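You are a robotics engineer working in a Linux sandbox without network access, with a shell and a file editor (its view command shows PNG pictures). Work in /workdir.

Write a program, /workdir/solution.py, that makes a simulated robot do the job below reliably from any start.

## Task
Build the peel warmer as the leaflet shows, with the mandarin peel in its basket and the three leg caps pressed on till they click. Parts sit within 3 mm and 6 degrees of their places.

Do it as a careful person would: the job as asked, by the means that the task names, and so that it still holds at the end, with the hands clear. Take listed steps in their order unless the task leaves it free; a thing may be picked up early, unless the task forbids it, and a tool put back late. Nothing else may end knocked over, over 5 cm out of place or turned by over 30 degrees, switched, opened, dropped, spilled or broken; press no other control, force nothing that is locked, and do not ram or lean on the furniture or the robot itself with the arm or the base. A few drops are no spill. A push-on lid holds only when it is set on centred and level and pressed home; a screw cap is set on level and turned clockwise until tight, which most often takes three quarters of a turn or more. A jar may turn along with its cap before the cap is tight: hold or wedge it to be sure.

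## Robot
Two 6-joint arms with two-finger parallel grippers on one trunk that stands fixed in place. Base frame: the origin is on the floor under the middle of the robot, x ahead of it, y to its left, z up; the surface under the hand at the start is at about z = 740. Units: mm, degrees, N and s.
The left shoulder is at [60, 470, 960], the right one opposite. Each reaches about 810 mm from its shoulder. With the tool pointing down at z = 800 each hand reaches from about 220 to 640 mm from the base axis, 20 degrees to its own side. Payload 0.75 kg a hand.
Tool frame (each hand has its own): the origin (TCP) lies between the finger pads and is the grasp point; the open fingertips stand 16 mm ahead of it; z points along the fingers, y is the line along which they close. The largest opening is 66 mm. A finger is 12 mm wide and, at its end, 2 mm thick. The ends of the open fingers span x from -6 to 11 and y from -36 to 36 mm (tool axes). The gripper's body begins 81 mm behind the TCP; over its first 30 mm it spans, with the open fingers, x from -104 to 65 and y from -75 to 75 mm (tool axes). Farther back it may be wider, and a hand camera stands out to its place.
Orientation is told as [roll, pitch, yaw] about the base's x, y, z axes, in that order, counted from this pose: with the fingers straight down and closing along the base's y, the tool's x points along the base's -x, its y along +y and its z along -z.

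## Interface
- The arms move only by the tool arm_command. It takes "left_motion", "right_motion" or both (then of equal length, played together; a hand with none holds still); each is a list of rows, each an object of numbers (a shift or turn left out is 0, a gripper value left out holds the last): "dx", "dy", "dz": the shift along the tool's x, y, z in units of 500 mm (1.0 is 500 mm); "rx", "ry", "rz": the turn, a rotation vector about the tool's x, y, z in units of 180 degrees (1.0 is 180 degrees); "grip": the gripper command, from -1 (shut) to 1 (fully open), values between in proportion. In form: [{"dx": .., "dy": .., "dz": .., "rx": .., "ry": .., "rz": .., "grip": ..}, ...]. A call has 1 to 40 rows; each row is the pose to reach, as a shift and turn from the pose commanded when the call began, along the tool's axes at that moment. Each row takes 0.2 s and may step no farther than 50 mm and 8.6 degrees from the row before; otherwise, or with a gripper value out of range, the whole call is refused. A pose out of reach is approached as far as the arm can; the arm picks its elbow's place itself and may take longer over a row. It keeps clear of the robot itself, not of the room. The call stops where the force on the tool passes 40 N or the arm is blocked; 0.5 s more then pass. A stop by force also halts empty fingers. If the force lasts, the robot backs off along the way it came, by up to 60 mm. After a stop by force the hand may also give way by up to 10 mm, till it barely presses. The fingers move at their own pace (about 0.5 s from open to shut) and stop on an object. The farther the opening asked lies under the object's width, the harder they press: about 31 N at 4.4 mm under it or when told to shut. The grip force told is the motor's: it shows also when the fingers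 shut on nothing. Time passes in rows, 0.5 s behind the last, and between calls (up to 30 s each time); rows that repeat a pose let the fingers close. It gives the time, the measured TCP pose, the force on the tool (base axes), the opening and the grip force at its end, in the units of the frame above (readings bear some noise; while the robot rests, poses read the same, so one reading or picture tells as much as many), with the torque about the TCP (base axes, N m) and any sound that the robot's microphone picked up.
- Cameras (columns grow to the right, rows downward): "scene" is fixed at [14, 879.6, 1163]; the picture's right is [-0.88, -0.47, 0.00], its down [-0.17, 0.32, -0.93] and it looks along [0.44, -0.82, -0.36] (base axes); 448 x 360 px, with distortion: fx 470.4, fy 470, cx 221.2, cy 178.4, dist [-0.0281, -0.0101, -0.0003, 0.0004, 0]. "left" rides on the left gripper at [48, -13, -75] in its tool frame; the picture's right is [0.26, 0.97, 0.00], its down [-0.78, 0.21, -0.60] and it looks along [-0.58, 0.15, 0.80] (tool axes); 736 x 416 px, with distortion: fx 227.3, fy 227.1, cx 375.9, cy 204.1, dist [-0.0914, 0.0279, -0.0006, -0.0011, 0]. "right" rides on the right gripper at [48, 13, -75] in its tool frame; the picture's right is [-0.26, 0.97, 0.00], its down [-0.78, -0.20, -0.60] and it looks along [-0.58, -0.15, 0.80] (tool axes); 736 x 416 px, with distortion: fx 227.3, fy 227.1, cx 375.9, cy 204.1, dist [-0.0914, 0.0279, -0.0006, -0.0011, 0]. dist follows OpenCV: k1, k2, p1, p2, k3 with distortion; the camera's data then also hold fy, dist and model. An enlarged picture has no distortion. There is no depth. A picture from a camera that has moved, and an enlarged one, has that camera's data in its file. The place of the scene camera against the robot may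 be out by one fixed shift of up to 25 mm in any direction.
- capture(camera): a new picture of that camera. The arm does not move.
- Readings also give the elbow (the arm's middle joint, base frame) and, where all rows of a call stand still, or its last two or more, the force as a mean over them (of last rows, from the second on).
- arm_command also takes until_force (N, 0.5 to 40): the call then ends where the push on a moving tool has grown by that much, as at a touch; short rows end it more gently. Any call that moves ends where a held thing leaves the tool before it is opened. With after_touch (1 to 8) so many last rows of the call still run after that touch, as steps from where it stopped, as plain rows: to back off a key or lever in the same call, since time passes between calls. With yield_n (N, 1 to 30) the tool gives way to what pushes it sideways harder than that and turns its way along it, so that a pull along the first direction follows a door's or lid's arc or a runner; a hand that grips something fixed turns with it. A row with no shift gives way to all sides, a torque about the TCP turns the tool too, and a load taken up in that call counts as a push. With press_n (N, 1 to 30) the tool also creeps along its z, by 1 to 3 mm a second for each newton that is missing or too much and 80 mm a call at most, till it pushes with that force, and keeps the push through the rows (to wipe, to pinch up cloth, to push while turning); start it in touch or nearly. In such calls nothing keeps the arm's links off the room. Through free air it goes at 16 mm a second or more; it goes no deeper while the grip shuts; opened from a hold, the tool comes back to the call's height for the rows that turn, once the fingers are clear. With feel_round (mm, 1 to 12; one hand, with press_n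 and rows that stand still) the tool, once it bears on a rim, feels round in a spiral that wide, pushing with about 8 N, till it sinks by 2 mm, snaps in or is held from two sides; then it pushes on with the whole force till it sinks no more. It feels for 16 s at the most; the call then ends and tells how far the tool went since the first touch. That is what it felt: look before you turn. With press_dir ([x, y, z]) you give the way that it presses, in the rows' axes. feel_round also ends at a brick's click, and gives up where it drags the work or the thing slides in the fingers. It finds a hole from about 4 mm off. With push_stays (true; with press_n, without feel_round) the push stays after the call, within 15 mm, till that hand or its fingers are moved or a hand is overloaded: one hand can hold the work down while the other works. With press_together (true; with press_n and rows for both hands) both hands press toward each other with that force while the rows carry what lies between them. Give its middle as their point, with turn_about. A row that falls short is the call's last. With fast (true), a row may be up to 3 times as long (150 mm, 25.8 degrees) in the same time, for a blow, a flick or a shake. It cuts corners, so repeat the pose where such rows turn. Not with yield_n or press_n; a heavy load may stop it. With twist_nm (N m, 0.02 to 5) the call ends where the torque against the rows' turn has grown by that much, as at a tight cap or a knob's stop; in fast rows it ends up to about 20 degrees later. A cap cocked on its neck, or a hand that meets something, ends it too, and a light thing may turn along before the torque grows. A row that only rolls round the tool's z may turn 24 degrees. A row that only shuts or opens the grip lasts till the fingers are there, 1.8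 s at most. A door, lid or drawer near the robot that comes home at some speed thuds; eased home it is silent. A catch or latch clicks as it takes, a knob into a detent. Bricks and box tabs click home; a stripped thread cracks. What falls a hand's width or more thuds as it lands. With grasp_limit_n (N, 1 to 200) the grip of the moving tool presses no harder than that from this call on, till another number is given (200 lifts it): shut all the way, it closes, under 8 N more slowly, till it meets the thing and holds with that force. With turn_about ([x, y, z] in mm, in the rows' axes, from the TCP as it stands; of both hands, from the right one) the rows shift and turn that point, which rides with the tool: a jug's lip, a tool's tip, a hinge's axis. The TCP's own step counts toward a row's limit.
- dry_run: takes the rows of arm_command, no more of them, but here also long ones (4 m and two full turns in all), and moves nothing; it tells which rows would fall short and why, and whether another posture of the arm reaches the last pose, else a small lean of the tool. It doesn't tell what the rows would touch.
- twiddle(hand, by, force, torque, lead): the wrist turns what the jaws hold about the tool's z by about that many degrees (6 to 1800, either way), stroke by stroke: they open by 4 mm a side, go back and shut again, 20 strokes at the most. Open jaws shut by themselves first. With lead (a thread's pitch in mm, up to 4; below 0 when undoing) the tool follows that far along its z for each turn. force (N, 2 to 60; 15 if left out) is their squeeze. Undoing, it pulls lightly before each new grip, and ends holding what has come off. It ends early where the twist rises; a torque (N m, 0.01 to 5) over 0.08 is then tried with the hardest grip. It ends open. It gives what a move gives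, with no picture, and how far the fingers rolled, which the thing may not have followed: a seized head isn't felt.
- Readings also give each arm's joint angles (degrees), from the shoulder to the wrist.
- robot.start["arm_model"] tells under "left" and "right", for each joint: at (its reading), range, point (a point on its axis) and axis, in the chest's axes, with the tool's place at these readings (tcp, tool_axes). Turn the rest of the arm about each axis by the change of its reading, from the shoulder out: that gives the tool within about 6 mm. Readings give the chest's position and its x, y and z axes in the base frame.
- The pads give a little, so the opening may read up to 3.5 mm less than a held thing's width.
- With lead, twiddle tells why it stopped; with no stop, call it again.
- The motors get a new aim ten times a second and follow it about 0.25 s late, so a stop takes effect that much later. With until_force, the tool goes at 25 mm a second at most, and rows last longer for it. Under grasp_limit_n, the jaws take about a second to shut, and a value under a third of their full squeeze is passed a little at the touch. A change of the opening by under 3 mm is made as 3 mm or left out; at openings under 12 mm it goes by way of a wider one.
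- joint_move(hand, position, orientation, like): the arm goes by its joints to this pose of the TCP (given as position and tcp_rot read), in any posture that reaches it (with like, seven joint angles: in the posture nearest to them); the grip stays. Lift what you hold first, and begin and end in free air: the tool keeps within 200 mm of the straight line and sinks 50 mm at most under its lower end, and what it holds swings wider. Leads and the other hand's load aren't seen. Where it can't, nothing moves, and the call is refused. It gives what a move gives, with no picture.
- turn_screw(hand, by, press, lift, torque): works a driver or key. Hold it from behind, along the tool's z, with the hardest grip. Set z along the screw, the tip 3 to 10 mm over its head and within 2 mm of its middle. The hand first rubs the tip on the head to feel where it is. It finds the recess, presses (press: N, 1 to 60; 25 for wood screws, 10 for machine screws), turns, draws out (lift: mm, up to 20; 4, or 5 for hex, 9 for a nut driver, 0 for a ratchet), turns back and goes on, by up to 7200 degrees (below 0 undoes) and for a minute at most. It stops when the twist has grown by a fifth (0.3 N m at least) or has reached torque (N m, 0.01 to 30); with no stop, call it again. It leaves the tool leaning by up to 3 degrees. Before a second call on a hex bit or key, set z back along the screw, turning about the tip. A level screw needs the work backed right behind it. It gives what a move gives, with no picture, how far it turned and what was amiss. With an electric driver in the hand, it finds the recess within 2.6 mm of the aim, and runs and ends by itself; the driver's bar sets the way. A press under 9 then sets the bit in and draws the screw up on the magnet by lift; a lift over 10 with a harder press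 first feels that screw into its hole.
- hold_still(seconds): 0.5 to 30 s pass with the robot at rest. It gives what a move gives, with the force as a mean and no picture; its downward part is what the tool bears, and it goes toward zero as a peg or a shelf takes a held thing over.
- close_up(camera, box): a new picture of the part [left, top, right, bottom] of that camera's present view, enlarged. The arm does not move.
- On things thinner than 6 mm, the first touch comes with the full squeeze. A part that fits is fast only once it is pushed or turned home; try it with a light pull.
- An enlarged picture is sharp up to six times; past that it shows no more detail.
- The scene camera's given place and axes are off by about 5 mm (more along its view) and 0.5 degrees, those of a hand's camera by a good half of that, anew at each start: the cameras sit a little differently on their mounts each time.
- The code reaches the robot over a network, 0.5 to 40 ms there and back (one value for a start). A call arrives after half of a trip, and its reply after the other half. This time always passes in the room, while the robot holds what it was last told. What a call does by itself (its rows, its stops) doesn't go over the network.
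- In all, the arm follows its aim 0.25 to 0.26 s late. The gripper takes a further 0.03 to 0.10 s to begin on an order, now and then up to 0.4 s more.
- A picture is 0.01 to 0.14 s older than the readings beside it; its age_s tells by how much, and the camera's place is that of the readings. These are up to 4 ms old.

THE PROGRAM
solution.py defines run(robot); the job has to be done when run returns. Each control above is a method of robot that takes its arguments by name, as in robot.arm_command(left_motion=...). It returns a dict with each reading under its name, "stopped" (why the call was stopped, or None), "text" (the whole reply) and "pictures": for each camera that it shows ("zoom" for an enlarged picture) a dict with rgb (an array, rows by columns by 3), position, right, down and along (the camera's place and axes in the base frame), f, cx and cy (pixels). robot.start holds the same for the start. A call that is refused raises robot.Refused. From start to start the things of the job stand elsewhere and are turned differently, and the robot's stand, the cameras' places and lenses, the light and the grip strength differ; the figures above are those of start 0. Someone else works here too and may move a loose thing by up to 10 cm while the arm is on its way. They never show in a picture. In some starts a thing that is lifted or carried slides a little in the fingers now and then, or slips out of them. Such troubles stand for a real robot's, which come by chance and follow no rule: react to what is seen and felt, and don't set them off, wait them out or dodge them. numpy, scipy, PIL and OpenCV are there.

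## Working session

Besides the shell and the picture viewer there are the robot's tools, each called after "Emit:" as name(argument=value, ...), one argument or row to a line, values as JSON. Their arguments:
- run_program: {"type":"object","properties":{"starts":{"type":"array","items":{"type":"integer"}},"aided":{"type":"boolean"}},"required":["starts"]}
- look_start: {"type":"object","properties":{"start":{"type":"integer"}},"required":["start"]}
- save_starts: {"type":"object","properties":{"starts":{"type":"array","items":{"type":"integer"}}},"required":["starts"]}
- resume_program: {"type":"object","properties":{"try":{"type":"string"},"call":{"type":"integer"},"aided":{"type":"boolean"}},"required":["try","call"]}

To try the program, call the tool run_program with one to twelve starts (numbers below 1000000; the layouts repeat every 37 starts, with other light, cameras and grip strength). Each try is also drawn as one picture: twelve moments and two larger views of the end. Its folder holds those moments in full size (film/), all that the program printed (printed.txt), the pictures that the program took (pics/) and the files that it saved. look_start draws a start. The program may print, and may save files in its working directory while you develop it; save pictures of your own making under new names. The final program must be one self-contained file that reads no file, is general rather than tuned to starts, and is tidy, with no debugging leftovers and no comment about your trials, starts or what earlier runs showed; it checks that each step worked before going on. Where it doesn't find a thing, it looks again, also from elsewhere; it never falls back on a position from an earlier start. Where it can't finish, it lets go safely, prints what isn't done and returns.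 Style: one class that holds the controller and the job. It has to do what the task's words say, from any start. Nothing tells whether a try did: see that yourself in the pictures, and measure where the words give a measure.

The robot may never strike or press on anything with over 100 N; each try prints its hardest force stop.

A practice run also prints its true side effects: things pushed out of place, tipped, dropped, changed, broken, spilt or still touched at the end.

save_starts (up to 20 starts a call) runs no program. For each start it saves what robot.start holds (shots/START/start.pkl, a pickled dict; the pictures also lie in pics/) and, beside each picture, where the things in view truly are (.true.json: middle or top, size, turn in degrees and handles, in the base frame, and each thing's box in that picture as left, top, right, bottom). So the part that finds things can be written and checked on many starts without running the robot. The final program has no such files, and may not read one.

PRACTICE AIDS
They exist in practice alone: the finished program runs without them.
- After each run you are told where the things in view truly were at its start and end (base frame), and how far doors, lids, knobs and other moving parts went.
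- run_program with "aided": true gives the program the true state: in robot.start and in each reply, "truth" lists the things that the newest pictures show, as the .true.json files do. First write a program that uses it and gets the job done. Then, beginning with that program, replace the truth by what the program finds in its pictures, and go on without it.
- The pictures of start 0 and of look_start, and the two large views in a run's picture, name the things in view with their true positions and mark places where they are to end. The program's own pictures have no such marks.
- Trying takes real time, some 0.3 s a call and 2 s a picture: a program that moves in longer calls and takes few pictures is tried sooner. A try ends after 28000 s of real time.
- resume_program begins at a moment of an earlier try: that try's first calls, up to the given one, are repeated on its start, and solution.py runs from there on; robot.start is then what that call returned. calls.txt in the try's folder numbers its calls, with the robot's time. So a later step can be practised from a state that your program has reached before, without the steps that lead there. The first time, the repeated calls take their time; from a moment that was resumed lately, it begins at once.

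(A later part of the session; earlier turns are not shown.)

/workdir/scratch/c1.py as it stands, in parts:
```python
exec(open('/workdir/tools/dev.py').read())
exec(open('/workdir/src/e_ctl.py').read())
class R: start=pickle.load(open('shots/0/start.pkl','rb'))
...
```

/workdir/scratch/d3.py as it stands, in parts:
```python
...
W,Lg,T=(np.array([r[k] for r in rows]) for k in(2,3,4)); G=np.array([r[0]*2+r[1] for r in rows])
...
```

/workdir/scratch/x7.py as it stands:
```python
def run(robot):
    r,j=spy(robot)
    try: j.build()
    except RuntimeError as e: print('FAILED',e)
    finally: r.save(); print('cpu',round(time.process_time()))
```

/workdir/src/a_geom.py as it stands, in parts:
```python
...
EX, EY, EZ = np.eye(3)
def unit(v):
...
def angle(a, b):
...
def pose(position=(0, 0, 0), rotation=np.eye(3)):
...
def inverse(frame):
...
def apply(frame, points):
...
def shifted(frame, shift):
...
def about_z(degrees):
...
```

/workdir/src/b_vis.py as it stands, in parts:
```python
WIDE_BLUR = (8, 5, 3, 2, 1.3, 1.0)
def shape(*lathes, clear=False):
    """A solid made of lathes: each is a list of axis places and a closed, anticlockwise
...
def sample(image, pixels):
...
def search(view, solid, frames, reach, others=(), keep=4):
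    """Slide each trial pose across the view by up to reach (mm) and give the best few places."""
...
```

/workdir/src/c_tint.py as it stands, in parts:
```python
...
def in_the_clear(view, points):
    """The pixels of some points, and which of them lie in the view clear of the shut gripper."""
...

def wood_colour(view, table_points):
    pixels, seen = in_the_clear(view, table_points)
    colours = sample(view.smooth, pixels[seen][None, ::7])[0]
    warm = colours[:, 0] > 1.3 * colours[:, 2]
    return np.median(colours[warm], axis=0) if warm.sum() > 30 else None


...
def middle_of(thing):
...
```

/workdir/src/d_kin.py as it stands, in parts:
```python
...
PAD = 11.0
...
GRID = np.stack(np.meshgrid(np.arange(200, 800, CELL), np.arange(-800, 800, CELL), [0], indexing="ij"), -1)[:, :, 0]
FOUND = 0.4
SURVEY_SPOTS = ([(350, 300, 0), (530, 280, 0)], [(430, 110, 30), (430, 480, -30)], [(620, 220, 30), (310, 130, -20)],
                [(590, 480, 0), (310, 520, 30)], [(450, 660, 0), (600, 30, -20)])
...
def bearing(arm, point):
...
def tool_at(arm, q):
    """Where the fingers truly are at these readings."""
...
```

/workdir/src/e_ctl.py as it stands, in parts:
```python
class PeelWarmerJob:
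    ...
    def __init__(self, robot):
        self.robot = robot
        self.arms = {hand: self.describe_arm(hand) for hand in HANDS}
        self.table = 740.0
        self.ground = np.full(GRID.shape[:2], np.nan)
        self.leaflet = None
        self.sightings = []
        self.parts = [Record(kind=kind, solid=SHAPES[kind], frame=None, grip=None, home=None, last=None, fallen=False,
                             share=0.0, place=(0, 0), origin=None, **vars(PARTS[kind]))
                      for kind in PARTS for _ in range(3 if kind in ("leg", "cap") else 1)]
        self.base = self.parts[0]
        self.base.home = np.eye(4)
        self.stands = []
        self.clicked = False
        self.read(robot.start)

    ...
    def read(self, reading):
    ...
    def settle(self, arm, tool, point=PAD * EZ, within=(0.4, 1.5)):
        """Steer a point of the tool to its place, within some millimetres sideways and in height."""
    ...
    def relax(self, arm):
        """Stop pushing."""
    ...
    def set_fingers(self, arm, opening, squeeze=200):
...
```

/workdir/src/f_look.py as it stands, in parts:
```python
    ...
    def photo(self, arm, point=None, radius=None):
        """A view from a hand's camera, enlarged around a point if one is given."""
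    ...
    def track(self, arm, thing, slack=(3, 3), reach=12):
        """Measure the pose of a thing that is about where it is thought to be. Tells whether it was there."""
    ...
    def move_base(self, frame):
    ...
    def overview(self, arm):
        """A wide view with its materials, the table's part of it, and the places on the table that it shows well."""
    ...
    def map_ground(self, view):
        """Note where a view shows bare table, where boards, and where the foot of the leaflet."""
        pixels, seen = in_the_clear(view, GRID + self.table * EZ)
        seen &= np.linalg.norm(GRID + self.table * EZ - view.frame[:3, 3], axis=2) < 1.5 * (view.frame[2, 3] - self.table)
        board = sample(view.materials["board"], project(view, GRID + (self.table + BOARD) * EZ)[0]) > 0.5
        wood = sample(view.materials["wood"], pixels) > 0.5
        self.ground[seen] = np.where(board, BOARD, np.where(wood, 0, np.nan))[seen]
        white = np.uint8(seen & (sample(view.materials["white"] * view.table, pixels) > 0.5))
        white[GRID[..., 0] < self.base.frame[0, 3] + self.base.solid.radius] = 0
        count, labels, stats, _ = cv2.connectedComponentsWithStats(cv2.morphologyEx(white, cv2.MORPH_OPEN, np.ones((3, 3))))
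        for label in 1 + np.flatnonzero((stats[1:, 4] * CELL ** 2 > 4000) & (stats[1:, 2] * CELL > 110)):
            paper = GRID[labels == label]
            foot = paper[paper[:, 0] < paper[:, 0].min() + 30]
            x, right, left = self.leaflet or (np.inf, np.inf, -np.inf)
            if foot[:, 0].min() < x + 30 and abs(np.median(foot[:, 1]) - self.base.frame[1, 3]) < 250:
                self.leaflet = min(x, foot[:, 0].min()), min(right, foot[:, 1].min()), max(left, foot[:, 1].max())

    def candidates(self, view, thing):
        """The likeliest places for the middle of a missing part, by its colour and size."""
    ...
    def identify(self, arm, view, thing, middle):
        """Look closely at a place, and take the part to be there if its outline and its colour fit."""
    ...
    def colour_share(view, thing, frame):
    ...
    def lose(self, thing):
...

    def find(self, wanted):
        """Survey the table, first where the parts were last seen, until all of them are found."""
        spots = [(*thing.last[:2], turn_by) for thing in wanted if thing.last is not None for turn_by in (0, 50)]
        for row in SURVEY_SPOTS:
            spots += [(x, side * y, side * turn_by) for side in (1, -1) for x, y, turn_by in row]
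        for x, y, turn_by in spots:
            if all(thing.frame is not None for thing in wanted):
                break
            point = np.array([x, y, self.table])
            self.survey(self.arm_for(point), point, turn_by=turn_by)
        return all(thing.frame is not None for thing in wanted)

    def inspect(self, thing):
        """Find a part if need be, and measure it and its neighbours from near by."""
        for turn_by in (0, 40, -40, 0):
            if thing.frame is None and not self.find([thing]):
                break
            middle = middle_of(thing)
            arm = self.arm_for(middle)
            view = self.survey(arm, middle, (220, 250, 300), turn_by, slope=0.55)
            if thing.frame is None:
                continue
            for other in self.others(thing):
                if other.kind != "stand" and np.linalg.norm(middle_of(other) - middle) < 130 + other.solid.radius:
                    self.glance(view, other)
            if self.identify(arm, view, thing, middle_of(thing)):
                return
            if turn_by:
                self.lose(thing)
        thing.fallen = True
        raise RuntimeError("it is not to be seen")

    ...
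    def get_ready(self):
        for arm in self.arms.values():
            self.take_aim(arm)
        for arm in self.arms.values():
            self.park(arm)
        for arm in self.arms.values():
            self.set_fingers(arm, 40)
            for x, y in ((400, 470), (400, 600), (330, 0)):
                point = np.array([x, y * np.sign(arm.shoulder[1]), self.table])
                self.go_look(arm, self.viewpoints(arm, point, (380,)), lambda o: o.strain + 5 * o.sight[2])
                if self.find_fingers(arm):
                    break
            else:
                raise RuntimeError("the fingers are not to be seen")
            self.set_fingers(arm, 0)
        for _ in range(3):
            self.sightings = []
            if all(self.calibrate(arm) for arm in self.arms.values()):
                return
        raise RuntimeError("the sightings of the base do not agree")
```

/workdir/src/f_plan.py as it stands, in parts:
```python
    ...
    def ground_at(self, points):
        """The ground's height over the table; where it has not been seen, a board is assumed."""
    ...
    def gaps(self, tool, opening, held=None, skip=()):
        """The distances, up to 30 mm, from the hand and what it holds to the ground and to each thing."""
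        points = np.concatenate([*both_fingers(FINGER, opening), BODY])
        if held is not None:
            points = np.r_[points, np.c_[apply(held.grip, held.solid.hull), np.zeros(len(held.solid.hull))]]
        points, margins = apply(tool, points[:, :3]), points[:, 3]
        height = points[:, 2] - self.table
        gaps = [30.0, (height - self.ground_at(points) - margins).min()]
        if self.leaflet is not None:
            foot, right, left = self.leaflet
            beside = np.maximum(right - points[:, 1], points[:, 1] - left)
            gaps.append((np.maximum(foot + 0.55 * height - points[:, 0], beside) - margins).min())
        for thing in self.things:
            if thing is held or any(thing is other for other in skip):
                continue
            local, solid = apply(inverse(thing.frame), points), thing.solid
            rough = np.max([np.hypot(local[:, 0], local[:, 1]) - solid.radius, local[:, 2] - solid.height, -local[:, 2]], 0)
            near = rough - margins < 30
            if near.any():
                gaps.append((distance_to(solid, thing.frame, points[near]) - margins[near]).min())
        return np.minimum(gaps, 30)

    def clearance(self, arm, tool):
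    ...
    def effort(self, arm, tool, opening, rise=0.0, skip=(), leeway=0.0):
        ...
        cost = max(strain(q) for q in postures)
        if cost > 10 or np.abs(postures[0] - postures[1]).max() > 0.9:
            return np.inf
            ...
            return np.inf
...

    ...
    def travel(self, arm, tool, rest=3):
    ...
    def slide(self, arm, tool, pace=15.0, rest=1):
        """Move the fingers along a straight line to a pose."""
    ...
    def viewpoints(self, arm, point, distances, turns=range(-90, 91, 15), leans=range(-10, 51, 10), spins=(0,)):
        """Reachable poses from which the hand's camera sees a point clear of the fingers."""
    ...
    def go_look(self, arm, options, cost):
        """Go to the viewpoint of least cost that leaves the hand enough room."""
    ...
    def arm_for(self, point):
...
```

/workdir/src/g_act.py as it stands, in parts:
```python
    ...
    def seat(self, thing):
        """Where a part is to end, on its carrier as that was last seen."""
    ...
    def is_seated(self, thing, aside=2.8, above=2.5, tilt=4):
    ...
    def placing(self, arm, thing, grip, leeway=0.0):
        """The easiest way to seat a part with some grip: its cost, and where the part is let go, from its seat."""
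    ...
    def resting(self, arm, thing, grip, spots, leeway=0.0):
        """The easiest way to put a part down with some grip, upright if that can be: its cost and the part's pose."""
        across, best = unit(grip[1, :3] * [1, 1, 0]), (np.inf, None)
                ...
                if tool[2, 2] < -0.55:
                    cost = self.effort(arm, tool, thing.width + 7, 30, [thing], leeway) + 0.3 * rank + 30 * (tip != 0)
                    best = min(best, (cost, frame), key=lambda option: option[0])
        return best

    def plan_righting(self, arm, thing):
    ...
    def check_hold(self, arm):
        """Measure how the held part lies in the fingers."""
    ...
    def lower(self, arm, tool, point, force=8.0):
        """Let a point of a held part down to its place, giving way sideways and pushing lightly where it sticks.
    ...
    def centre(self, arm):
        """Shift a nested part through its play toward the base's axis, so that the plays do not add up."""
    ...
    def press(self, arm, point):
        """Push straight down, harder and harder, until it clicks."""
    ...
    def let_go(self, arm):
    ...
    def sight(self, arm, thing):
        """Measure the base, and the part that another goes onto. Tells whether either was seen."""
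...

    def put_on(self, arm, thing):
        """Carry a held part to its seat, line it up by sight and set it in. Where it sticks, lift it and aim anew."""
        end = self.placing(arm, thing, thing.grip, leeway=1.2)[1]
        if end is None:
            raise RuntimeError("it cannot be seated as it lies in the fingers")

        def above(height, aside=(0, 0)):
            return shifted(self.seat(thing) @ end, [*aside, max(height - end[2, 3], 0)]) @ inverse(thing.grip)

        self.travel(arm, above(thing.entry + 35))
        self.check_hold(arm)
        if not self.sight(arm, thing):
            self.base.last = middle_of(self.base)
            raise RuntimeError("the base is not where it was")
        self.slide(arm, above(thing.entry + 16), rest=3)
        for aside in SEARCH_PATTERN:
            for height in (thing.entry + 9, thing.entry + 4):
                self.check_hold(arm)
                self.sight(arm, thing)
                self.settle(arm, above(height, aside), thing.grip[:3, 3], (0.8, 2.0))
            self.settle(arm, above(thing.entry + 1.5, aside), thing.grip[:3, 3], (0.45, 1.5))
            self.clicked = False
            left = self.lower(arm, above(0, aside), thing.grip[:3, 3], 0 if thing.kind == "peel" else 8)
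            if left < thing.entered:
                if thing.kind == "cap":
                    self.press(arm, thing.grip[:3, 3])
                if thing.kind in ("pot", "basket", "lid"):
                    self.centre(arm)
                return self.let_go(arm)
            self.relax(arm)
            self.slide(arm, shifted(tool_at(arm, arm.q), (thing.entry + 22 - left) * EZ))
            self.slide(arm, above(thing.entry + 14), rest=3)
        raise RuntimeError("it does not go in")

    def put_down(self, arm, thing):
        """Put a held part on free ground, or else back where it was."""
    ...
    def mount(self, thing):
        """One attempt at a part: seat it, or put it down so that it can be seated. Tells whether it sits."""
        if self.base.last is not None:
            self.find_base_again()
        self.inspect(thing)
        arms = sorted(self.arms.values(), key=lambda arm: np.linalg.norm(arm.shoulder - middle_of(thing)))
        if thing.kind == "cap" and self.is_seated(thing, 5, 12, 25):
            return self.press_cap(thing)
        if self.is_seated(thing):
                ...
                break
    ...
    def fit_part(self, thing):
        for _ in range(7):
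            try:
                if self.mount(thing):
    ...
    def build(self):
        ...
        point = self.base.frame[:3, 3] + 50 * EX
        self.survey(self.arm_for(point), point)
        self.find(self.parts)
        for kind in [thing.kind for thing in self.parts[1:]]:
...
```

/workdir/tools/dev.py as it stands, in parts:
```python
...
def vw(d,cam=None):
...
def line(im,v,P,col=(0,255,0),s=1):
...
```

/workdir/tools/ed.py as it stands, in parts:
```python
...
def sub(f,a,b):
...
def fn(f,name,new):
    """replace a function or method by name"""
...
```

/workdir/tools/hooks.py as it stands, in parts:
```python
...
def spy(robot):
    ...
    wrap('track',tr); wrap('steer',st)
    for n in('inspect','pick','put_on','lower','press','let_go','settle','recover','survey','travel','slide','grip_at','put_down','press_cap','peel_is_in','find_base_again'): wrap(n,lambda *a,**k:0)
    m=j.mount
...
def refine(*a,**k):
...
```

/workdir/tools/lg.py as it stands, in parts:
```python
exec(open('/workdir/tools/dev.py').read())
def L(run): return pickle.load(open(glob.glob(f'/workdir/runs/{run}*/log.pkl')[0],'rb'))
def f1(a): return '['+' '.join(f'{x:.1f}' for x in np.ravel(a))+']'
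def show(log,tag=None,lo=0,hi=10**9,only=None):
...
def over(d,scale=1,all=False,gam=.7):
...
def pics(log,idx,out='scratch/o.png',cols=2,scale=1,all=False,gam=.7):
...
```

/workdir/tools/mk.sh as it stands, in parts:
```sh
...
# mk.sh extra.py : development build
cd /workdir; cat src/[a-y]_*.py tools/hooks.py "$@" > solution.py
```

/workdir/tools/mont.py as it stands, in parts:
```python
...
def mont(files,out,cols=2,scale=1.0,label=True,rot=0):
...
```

```bash
cd /workdir && cat > scratch/s1.py <<'E'
exec(open('/workdir/tools/lg.py').read())
log=L('024_start2')
idx=[i for i,d in enumerate(log) if d['tag'].startswith('leg') and 'put_on' in d['stack']]
show(log,None,idx[0],idx[0]+5)
a=over(log[idx[0]+2])
log=L('024_start7')
show(log,None,len(log)-16)
for i in range(len(log)-1,0,-1):
    if 'things' in log[i]: print([(k,None if T is None else f1(T[:3,3])) for k,T in log[i]['things']]); break
caps=[i for i,d in enumerate(log) if d['call']=='capture']
print(caps, [f1(apply(log[i]['tool'],PAD*EZ)) for i in caps[-8:]])
mont([a,over(log[caps[-1]])],'/workdir/scratch/o.png',2)
E
python3 scratch/s1.py
```

```text
323 415 arm_c put_on/travel at[583.8 -90.1 887.6] w13.7 F[13.7 10.3 -2.1]
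324 0 close put_on/track leg True [583.7 -90.8 804.7] ax[0.0 0.1] f0.59 n107 grip[40.7 -0.3 82.8] gax[-28.0 -0.1 -50.0]
325 0 close put_on/track base True [521.6 -94.0 741.1] ax[0.2 -0.2] f0.74 n87
326 417 arm_c put_on/slide at[582.0 -88.8 867.3] w13.7 F[-2.3 -0.5 2.5]
327 0 close put_on/track leg True [582.0 -89.1 784.5] ax[0.4 0.1] f0.58 n106 grip[40.7 -0.2 83.1] gax[-28.3 -0.2 -49.8]
328 0 close put_on/track base True [521.4 -94.5 740.8] ax[0.2 -0.1] f0.78 n104
177 0 close survey rec chimney [259.5 -488.9 763.6] tilt11 f0.09
178 0 close survey rec chimney [552.7 -256.1 758.1] tilt25 f0.17
179 0 close survey rec chimney [272.4 -615.0 737.2] tilt14 f0.12
180 190 arm_c survey/travel at[290.8 -469.0 1033.1] w0.0 F[-4.2 -0.6 -3.4]
181 192 arm_c survey/travel at[393.2 630.9 1011.0] w0.0 F[-5.9 -3.7 -2.1]
182 0 captu survey
183 0 close survey rec chimney [349.3 739.9 754.0] tilt26 f0.11
184 0 close survey rec chimney [418.6 792.3 760.5] tilt26 f0.12
185 0 close survey rec chimney [315.8 755.0 760.5] tilt11 f0.14
186 198 arm_c survey/travel at[520.0 129.3 1030.5] w0.0 F[-10.0 8.4 -4.9]
187 0 captu survey
188 0 close survey rec chimney [572.9 18.7 736.0] tilt21 f0.16
189 0 close survey rec chimney [584.5 -70.8 733.3] tilt24 f0.14
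190 0 close survey rec chimney [569.9 73.8 741.8] tilt25 f0.14
191 201 arm_c survey/travel at[292.1 468.9 1033.9] w0.0 F[5.4 1.2 0.9]
192 203 arm_c survey/travel STOP stopped in row 6 (right hand): the force on the tool passed 
[('base', '[443.0 74.3 744.0]'), ('holder', '[349.2 208.4 752.4]'), ('tealight', '[296.0 281.9 751.1]'), ('leg', '[541.0 220.3 747.6]'), ('leg', '[474.3 219.0 748.4]'), ('leg', '[409.5 218.8 749.1]'), ('ring', '[471.4 378.6 760.8]'), ('cap', '[387.4 -329.3 748.8]'), ('cap', '[328.0 -392.5 753.9]'), ('pot', '[513.0 -90.5 751.4]'), ('basket', '[518.4 -300.1 742.7]'), ('peel', '[367.0 -253.7 750.8]'), ('lid', '[411.9 -169.2 748.1]'), ('stand', '[541.0 220.3 752.0]'), ('stand', '[474.3 219.0 752.0]'), ('stand', '[409.5 218.8 752.0]')]
[15, 31, 47, 66, 78, 91, 103, 113, 120, 126, 131, 137, 142, 148, 153, 160, 165, 171, 176, 182, 187] ['[563.8 -222.5 1004.0]', '[296.9 -199.7 1042.4]', '[526.0 475.9 1010.4]', '[261.3 474.3 1010.1]', '[534.1 -487.3 1007.4]', '[262.3 -489.2 1000.8]', '[393.0 631.0 1010.7]', '[520.0 129.3 1030.6]']
```

View /workdir/scratch/o.png

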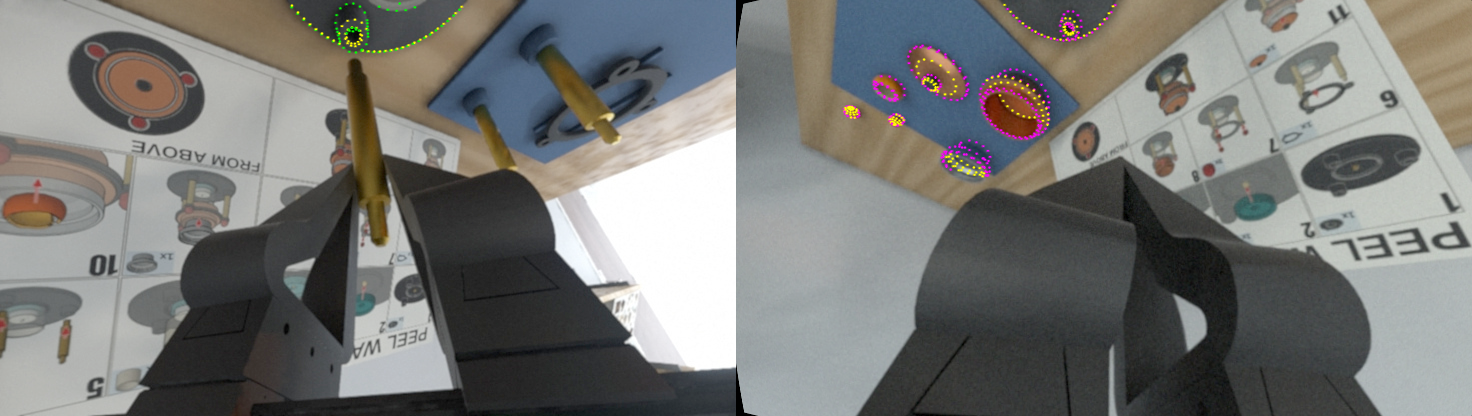

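```bash
cd /workdir && sed -i "s#runs/{run}\*/log.pkl#runs/{run}/log.pkl#" tools/lg.py && cat > scratch/s1.py <<'E'
exec(open('/workdir/tools/lg.py').read())
log=L('024_start2')
idx=[i for i,d in enumerate(log) if d['tag'].startswith('leg') and 'put_on' in d['stack']]
show(log,None,idx[0],idx[0]+3)
a=over(log[idx[0]+2])
log=L('024_start7')
d=log[-1]; print(d['right_position'],d['right_tcp_rot'],d['right_ft_force'],d['right_joint angles'],d['left_position'])
for i,d in enumerate(log):
    if 'rec' in d and d['rec'][0]=='chimney' and abs(d['rec'][1][1]-420)<90: show(log,None,i,i)
mont([a,over(log[103]),over(log[120]),over(log[165])],'/workdir/scratch/o.png',2)
E
python3 scratch/s1.py
```

```text
294 337 arm_c put_on/travel at[595.9 -39.9 884.8] w13.7 F[-7.9 7.1 0.8]
295 0 close put_on/track leg True [594.1 -38.4 803.9] ax[0.6 -0.4] f0.76 n106 grip[63.1 -0.3 62.0] gax[-44.1 0.3 -36.6]
296 0 close put_on/track base False [534.3 -39.6 740.1] ax[0.2 -0.3] f0.00 n0
297 339 arm_c recover/slide at[593.9 -38.4 911.7] w13.7 F[1.3 -0.9 -6.5]
[380.9, -570.0, 1053.3] [0.6, -6.6, -9.2] [2.8, 0.3, 2.5] [-18.3, -8.6, 0.0, 101.2, 1.6, 81.0, -9.4] [306.3, 477.4, 1037.4]
72 0 close survey rec chimney [307.6 386.6 748.2] tilt13 f0.13
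115 0 close survey rec chimney [503.9 436.6 743.1] tilt27 f0.14
116 0 close survey rec chimney [388.4 456.6 755.1] tilt0 f0.10
117 0 close survey rec chimney [451.9 435.6 742.3] tilt27 f0.14
167 0 close survey rec chimney [306.8 457.6 757.6] tilt11 f0.13
168 0 close survey rec chimney [231.6 476.8 735.8] tilt11 f0.14
```

View /workdir/scratch/o.png

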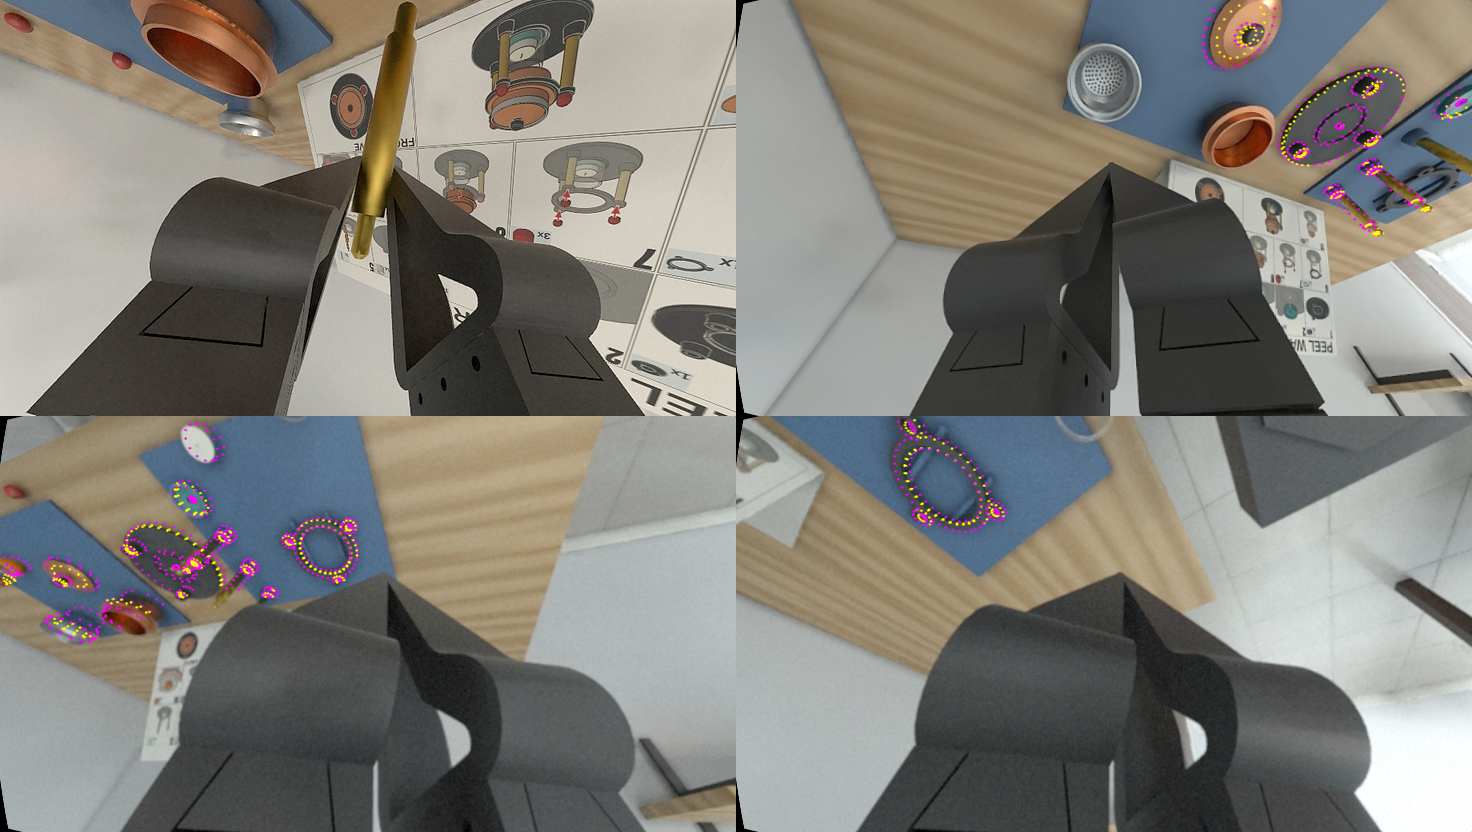

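View /workdir/runs/024_start7/film/11_203s.png

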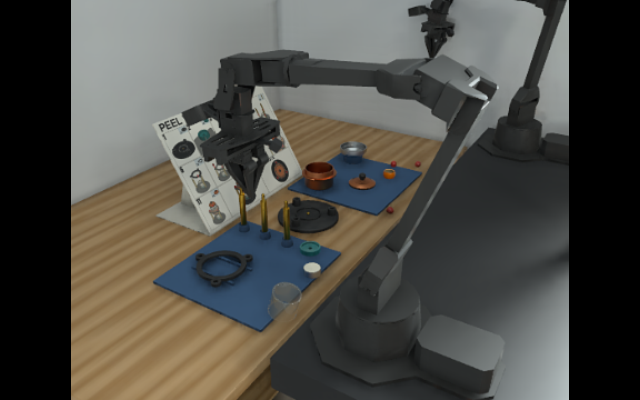

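```bash
cd /workdir && cat > scratch/s1.py <<'E'
exec(open('/workdir/tools/lg.py').read())
log=L('024_start29')
I=[]
for i,d in enumerate(log):
    if d['tag'].startswith('cap') and (d['stack']==['inspect'] or d['stack'][-2:]==['pick','track'] or (d['stack'][-1:]==['let_go'] and log[i+1]['stack'][-1]=='let_go')):
        show(log,None,i,i)
        if 'rec' in d: I.append(i)
pics(log,I[:6],cols=3,scale=.6)
E
python3 scratch/s1.py
```

```text
541 0 close inspect rec cap [369.7 -189.2 749.5] tilt89 f0.58
559 0 close pick/track cap True [370.3 -188.0 788.1] ax[8.1 56.7] f0.65 n191 grip[8.2 -0.1 10.8] gax[-57.1 -0.1 -5.0]
578 692 arm_c put_down/let_go at[430.8 -297.7 757.7] w16.7 F[-3.6 -1.6 4.6]
585 0 close inspect rec cap [422.8 -298.3 758.8] tilt90 f0.69
599 0 close pick/track cap True [424.3 -297.3 794.7] ax[57.3 -0.4] f0.65 n183 grip[7.9 -0.1 11.7] gax[-57.1 0.2 -5.0]
618 740 arm_c put_down/let_go at[469.1 -348.1 758.6] w16.7 F[0.8 -0.1 6.0]
625 0 close inspect rec cap [461.2 -348.1 759.4] tilt90 f0.71
642 0 close pick/track cap True [462.3 -349.2 795.2] ax[57.3 -0.7] f0.63 n183 grip[7.2 -0.1 11.2] gax[-57.1 -0.1 -5.2]
659 789 arm_c put_down/let_go at[430.9 -299.0 758.0] w16.7 F[-0.9 -0.6 7.4]
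666 0 close inspect rec cap [424.4 -301.4 758.8] tilt90 f0.71
678 0 close pick/track cap True [424.4 -300.0 794.2] ax[53.8 19.7] f0.65 n184 grip[6.9 -0.1 12.1] gax[-57.1 0.2 -4.7]
695 831 arm_c put_down/let_go at[468.4 -346.9 758.8] w16.7 F[-1.4 -0.9 6.0]
702 0 close inspect rec cap [461.9 -346.8 759.1] tilt90 f0.71
714 0 close pick/track cap True [462.6 -345.7 794.6] ax[57.3 -0.2] f0.65 n184 grip[6.7 -0.2 11.3] gax[-57.1 0.3 -5.0]
733 877 arm_c put_down/let_go at[429.5 -297.6 757.9] w16.7 F[1.0 0.2 8.4]
740 0 close inspect rec cap [423.2 -297.7 759.2] tilt90 f0.69
752 0 close pick/track cap True [423.9 -297.0 793.7] ax[57.3 0.4] f0.66 n185 grip[6.6 -0.0 11.0] gax[-57.1 -0.4 -4.8]
766 920 arm_c put_down/let_go at[467.8 -347.6 757.4] w16.7 F[-5.0 -1.9 7.0]
773 0 close inspect rec cap [461.5 -348.3 758.7] tilt90 f0.70
791 0 close pick/track cap True [460.8 -348.1 794.3] ax[57.3 -0.1] f0.65 n186 grip[4.6 -0.1 11.4] gax[-57.0 -0.2 -6.1]
807 970 arm_c put_down/let_go at[427.6 -299.0 757.9] w16.3 F[-2.2 -1.5 7.5]
```

View /workdir/scratch/o.png

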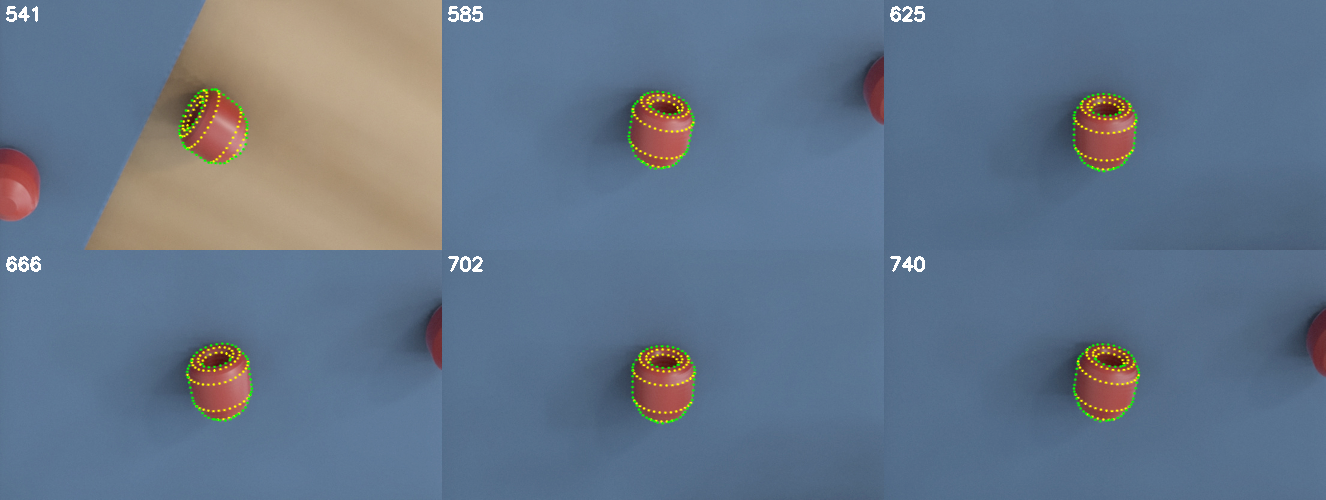

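```bash
cd /workdir && cat > scratch/s1.py <<'E'
exec(open('/workdir/tools/lg.py').read())
import json
G=np.stack(np.meshgrid(np.arange(100,900,5.),np.arange(-1100,1100,5.),[740.],indexing='ij'),-1)[:,:,0]
ims=[]
for r in ('023_start9','023_start22','023_start1','023_start3','024_start2','024_start5','024_start7','024_start17','024_start23','024_start29'):
    log=L(r); acc=np.zeros(G.shape); n=np.zeros(G.shape[:2])+1e-6
    for d in log:
        if d['call']=='capture' and 'cam' in d:
            v=vw(d); px,seen=in_the_clear(v,G); w=seen/np.linalg.norm(G-v.frame[:3,3],axis=2)**6*1e16
            acc+=sample(v.smooth,px)*w[...,None]; n+=w
    im=np.ascontiguousarray((acc/n[...,None]).astype(np.uint8)[::-1,::-1])
    for y in (-700,-600,600,700): cv2.line(im,(int((1095-y)/5),0),(int((1095-y)/5),160),(255,0,0),1)
    cv2.line(im,(0,int((895-250)/5)),(440,int((895-250)/5)),(255,0,0),1)
    cv2.putText(im,r[4:],(2,12),0,.45,(255,255,0),1); ims.append(im)
mont(ims,'/workdir/scratch/o.png',3)
E
python3 scratch/s1.py; sed -n 1,25p tools/truth.py | cut -c1-200
```

```text
import json,pickle
def truth(s):
    T=[];seen=set()
    for c in ['scene','left','right']:
        for t in json.load(open(f'/workdir/shots/{s}/pics/000_{c}.true.json'))['things']:
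            k=(t['name'],tuple(t['centre']))
            if k in seen: continue
            seen.add(k); T.append(t)
    return T
```

View /workdir/scratch/o.png

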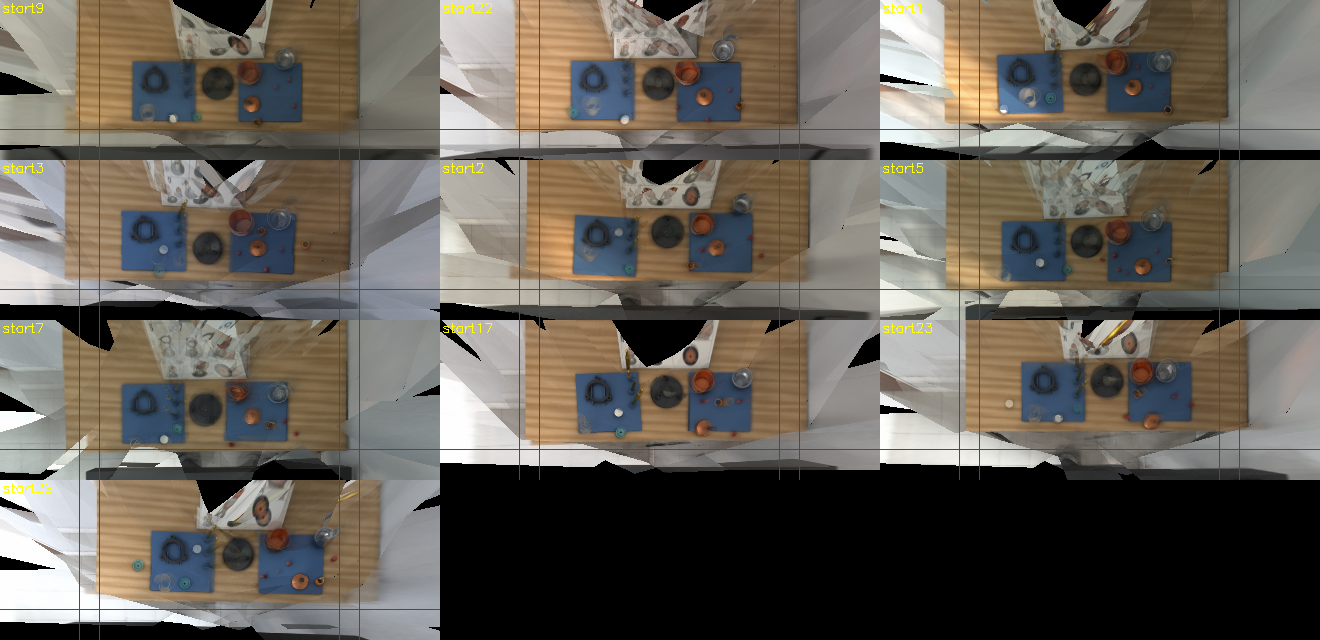

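```bash
cd /workdir && cat > scratch/e1.py <<'E'
exec(open('/workdir/tools/ed.py').read())
s=open('src/d_kin.py').read()
a=s.index('SURVEY_SPOTS'); b=s.index('ROLLERS')
s=s[:a]+'''SEARCH_AREA = GRID[20:250:10, 85:-85:10].reshape(-1, 3)
SEARCH_PATTERN = ((0, 0), (0, 0), (1.3, 0.8), (-1.3, 0.8), (0, -1.5), (0, 2.7), (-2.3, -1.4), (2.3, -1.4))
'''+s[b:]
open('src/d_kin.py','w').write(s)
sub('c_tint.py','''def wood_colour(''','''def well_seen(camera, points):
    """Which points on the table a hand's camera would show well, with some room round them."""
    local = apply(inverse(camera), points)
    x, y = local[..., :2].T / np.maximum(local[..., 2], 1)
    near = np.linalg.norm(local, axis=-1) < 1.4 * (camera[2, 3] - points[..., 2])
    return near & (np.abs(x) < 1.2) & (y > -0.75) & (y < 0.3 * x ** 2 - 0.36)


def wood_colour(''')
sub('e_ctl.py','''        self.leaflet = None
''','''        self.span = (-570.0, 570.0)
        self.leaflet = None
''')
sub('f_look.py','''        white = np.uint8(''','''        across = GRID[0, np.isfinite(self.ground).sum(axis=0) > 40, 1]
        self.span = across.min(initial=self.span[0] - 0.0), across.max(initial=self.span[1])
        white = np.uint8('''.replace(' - 0.0',''))
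sub('f_look.py','''np.where(wood, 0, np.nan))[seen]
''','''np.where(wood, 0, np.nan))[seen]
''')
sub('f_look.py','''sample(view.materials["wood"], pixels) > 0.5''','''sample(view.materials["wood"] * view.table, pixels) > 0.5''')
sub('f_plan.py','''        gaps = [30.0, (height - self.ground_at(points) - margins).min()]
''','''        inboard = np.minimum(points[:, 1] - self.span[0], self.span[1] - points[:, 1])
        gaps = [(inboard - margins).min(), (height - self.ground_at(points) - margins).min()]
''')
sub('f_plan.py','''to the ground and to each thing."""''','''to the table's ends, the ground and each thing."""''')
fn('f_look.py','survey','''
    def look_over(self, arm, point, distances, turn_by=0, slope=0.55):
        """Go to where a point is seen from above, at a slope, and survey the table round it."""
        wanted = about_z(bearing(arm, point) + turn_by) @ unit([slope, 0, -1])
        self.go_look(arm, self.viewpoints(arm, point, distances, leans=range(-30, 51, 10)),
                     lambda o: o.strain + angle(o.sight, wanted) / 5)
        return self.survey(arm)

    def survey(self, arm):
        """Take a wide view: map the ground, notice what has gone, and find what is missing."""
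        if arm.opening:
            self.set_fingers(arm, 0)
        view = self.overview(arm)
        self.map_ground(view)
        loose = [thing for thing in self.parts if thing.home is None]
        for thing in loose:
            if thing.frame is not None and well_seen(view.frame, middle_of(thing)):
                share, seen = self.colour_share(view, thing, thing.frame)
                if seen == 1 and share < 0.4 * thing.share and not self.identify(arm, view, thing, middle_of(thing)):
                    self.lose(thing)
        tried = set()
        for thing in sorted(loose, key=lambda thing: -thing.solid.radius):
            if thing.frame is None and thing.kind not in tried:
                if not any(self.identify(arm, view, thing, place) for place in self.candidates(view, thing)):
                    tried.add(thing.kind)
        return view
''')
fn('f_look.py','find','''
    def find(self, wanted):
        """Survey the table until the parts are found, always where it has been searched least, and first round
        where they were last seen."""
        area, lookouts = SEARCH_AREA + self.table * EZ, []
        need = 1.0 + sum(30 * (np.linalg.norm((area - thing.last)[:, :2], axis=1) < 130)
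                         for thing in wanted if thing.last is not None) + 2 * (area[:, 0] < self.base.frame[0, 3] + 120)
        for arm, x, y in product(self.arms.values(), range(280, 641, 90), range(0, 521, 130)):
            point = np.array([x, y * np.sign(arm.shoulder[1]), self.table])
            for option in self.viewpoints(arm, point, (350,), range(-50, 51, 25), range(-30, 31, 15)):
                option.arm, option.shows = arm, well_seen(option.tool @ arm.eye, area)
                lookouts.append(option)
        for _ in range(14):
            if all(thing.frame is not None for thing in wanted):
                break
            lookouts.sort(key=lambda o: need[o.shows].sum() / (12 + o.strain))
            while self.clearance(lookouts[-1].arm, lookouts[-1].tool) < 28:
                lookouts.pop()
            best = lookouts.pop()
            need[best.shows] *= 0.1
            self.travel(best.arm, best.tool)
            self.survey(best.arm)
        return all(thing.frame is not None for thing in wanted)
''')
sub('f_look.py','''            view = self.survey(arm, middle, (220, 250, 300), turn_by, slope=0.55)
''','''            view = self.look_over(arm, middle, (220, 250, 300), turn_by)
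''')
sub('f_look.py','''            if self.identify(arm, view, thing, middle_of(thing)):
                return
''','''            if self.identify(arm, view, thing, middle_of(thing)):
                return arm
''')
sub('f_look.py','''measure it and its neighbours from near by."""''','''measure it and its neighbours from near by. Gives the arm that looked."""''')
fn('f_look.py','find_base_again','''
    def find_base_again(self, arm):
        """Step back to measure the base, with all that is on it. If it has been moved, look round for it."""
        body, middle, start = self.assembly, middle_of(self.assembly), arm.q
        self.go_look(arm, self.viewpoints(arm, middle, (220, 260)), lambda o: o.strain + 6 * np.linalg.norm(o.q - start))
        for turn_by in (0, 35, -35, None):
            if self.track(arm, self.base, (3, 0.5)):
                self.base.last = None
                return
            if turn_by is not None:
                self.base.last = middle
                self.go_look(arm, self.viewpoints(arm, middle, (330, 380), [turn_by]), lambda o: o.strain + 10 * o.sight[2])
                view, others = self.photo(arm, middle, 190), [arm.held] * bool(arm.held)
                trials = [body.frame @ pose(rotation=about_z(a)) for a in range(-60, 60, 12)]
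                fits = [refine([view], body.solid, trial, (15, 4), others, WIDE_BLUR)
                        for trial in search(view, body.solid, trials, 110, others)]
                for fit in sorted(fits, key=lambda f: f.found):
                    if fit.found > FOUND:
                        self.move_base(fit.frame)
        raise RuntimeError("the base is not to be seen")
''')
sub('f_look.py','((400, 470), (400, 600), (330, 0))','((400, 450), (450, 300), (330, 0))')
sub('g_act.py','''        if self.base.last is not None:
            self.find_base_again()
        self.inspect(thing)
''','''        if self.base.last is not None:
            self.find_base_again(self.arm_for(self.base.last))
        arm = self.inspect(thing)
        if self.is_seated(thing, 15, 30, 30):
            self.sight(arm, thing)
''')
sub('g_act.py','''        self.survey(self.arm_for(point), point)
''','''        self.look_over(self.arm_for(point), point, (360, 400), slope=0.35)
''')
fn('g_act.py','put_on','''
    def put_on(self, arm, thing):
        """Carry a held part to its seat, line it up by sight and set it in. Where it sticks, lift it and aim anew."""
        def above(height, aside=(0, 0)):
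            return shifted(self.seat(thing) @ end, [*aside, max(height - end[2, 3], 0)]) @ inverse(thing.grip)

        for first in (True, False):
            end = self.placing(arm, thing, thing.grip, leeway=2.0)[1]
            if end is None:
                raise RuntimeError("it cannot be seated as it lies in the fingers")
            self.travel(arm, above(thing.entry + 35))
            self.check_hold(arm)
            if self.sight(arm, thing) or not first:
                break
            self.find_base_again(arm)
        self.slide(arm, above(thing.entry + 16), rest=3)
        for aside in SEARCH_PATTERN:
            for height in (thing.entry + 9, thing.entry + 4):
                self.check_hold(arm)
                self.sight(arm, thing)
                self.settle(arm, above(height, aside), thing.grip[:3, 3], (0.8, 2.0))
            self.settle(arm, above(thing.entry + 1.5, aside), thing.grip[:3, 3], (0.45, 1.5))
            self.clicked = False
            left = self.lower(arm, above(0, aside), thing.grip[:3, 3], 0 if thing.kind == "peel" else 8)
            if left < thing.entered:
                if thing.kind == "cap":
                    self.press(arm, thing.grip[:3, 3])
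                if thing.kind in ("pot", "basket", "lid"):
                    self.centre(arm)
                return self.let_go(arm)
            self.relax(arm)
            self.slide(arm, shifted(tool_at(arm, arm.q), (thing.entry + 22 - left) * EZ))
            self.slide(arm, above(thing.entry + 14), rest=3)
        raise RuntimeError("it does not go in")
''')
sub('f_plan.py','if cost > 10 or','if cost > 10 + 2 * leeway or')
sub('g_act.py',''' + 0.3 * rank + 30 * (tip != 0)
''',''' + 0.3 * rank
                    if tip:
                        cost += 30 + abs(angle(rotation[:, 2], (arm.shoulder - spot) * [1, 1, 0]) - 70) / 5
''')
sub('g_act.py','''upright if that can be: its cost and the part's pose."""''','''upright if that can be, or else lying crosswise to the
        arm, so that it can be stood up next: its cost and the part's pose."""''')
sub('g_act.py','for _ in range(7):\n            try:','for _ in range(9):\n            try:')
sub('tools/hooks.py',"'survey',","'survey','find','centre',")
E
python3 scratch/e1.py && tools/mk.sh scratch/x7.py && python3 -c "import solution" && grep -n "span" src/*.py | cut -c1-160
```

```text
src/e_ctl.py:11:        self.span = (-570.0, 570.0)
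src/f_look.py:112:        self.span = across.min(initial=self.span[0]), across.max(initial=self.span[1])
src/f_plan.py:17:        inboard = np.minimum(points[:, 1] - self.span[0], self.span[1] - points[:, 1])
```

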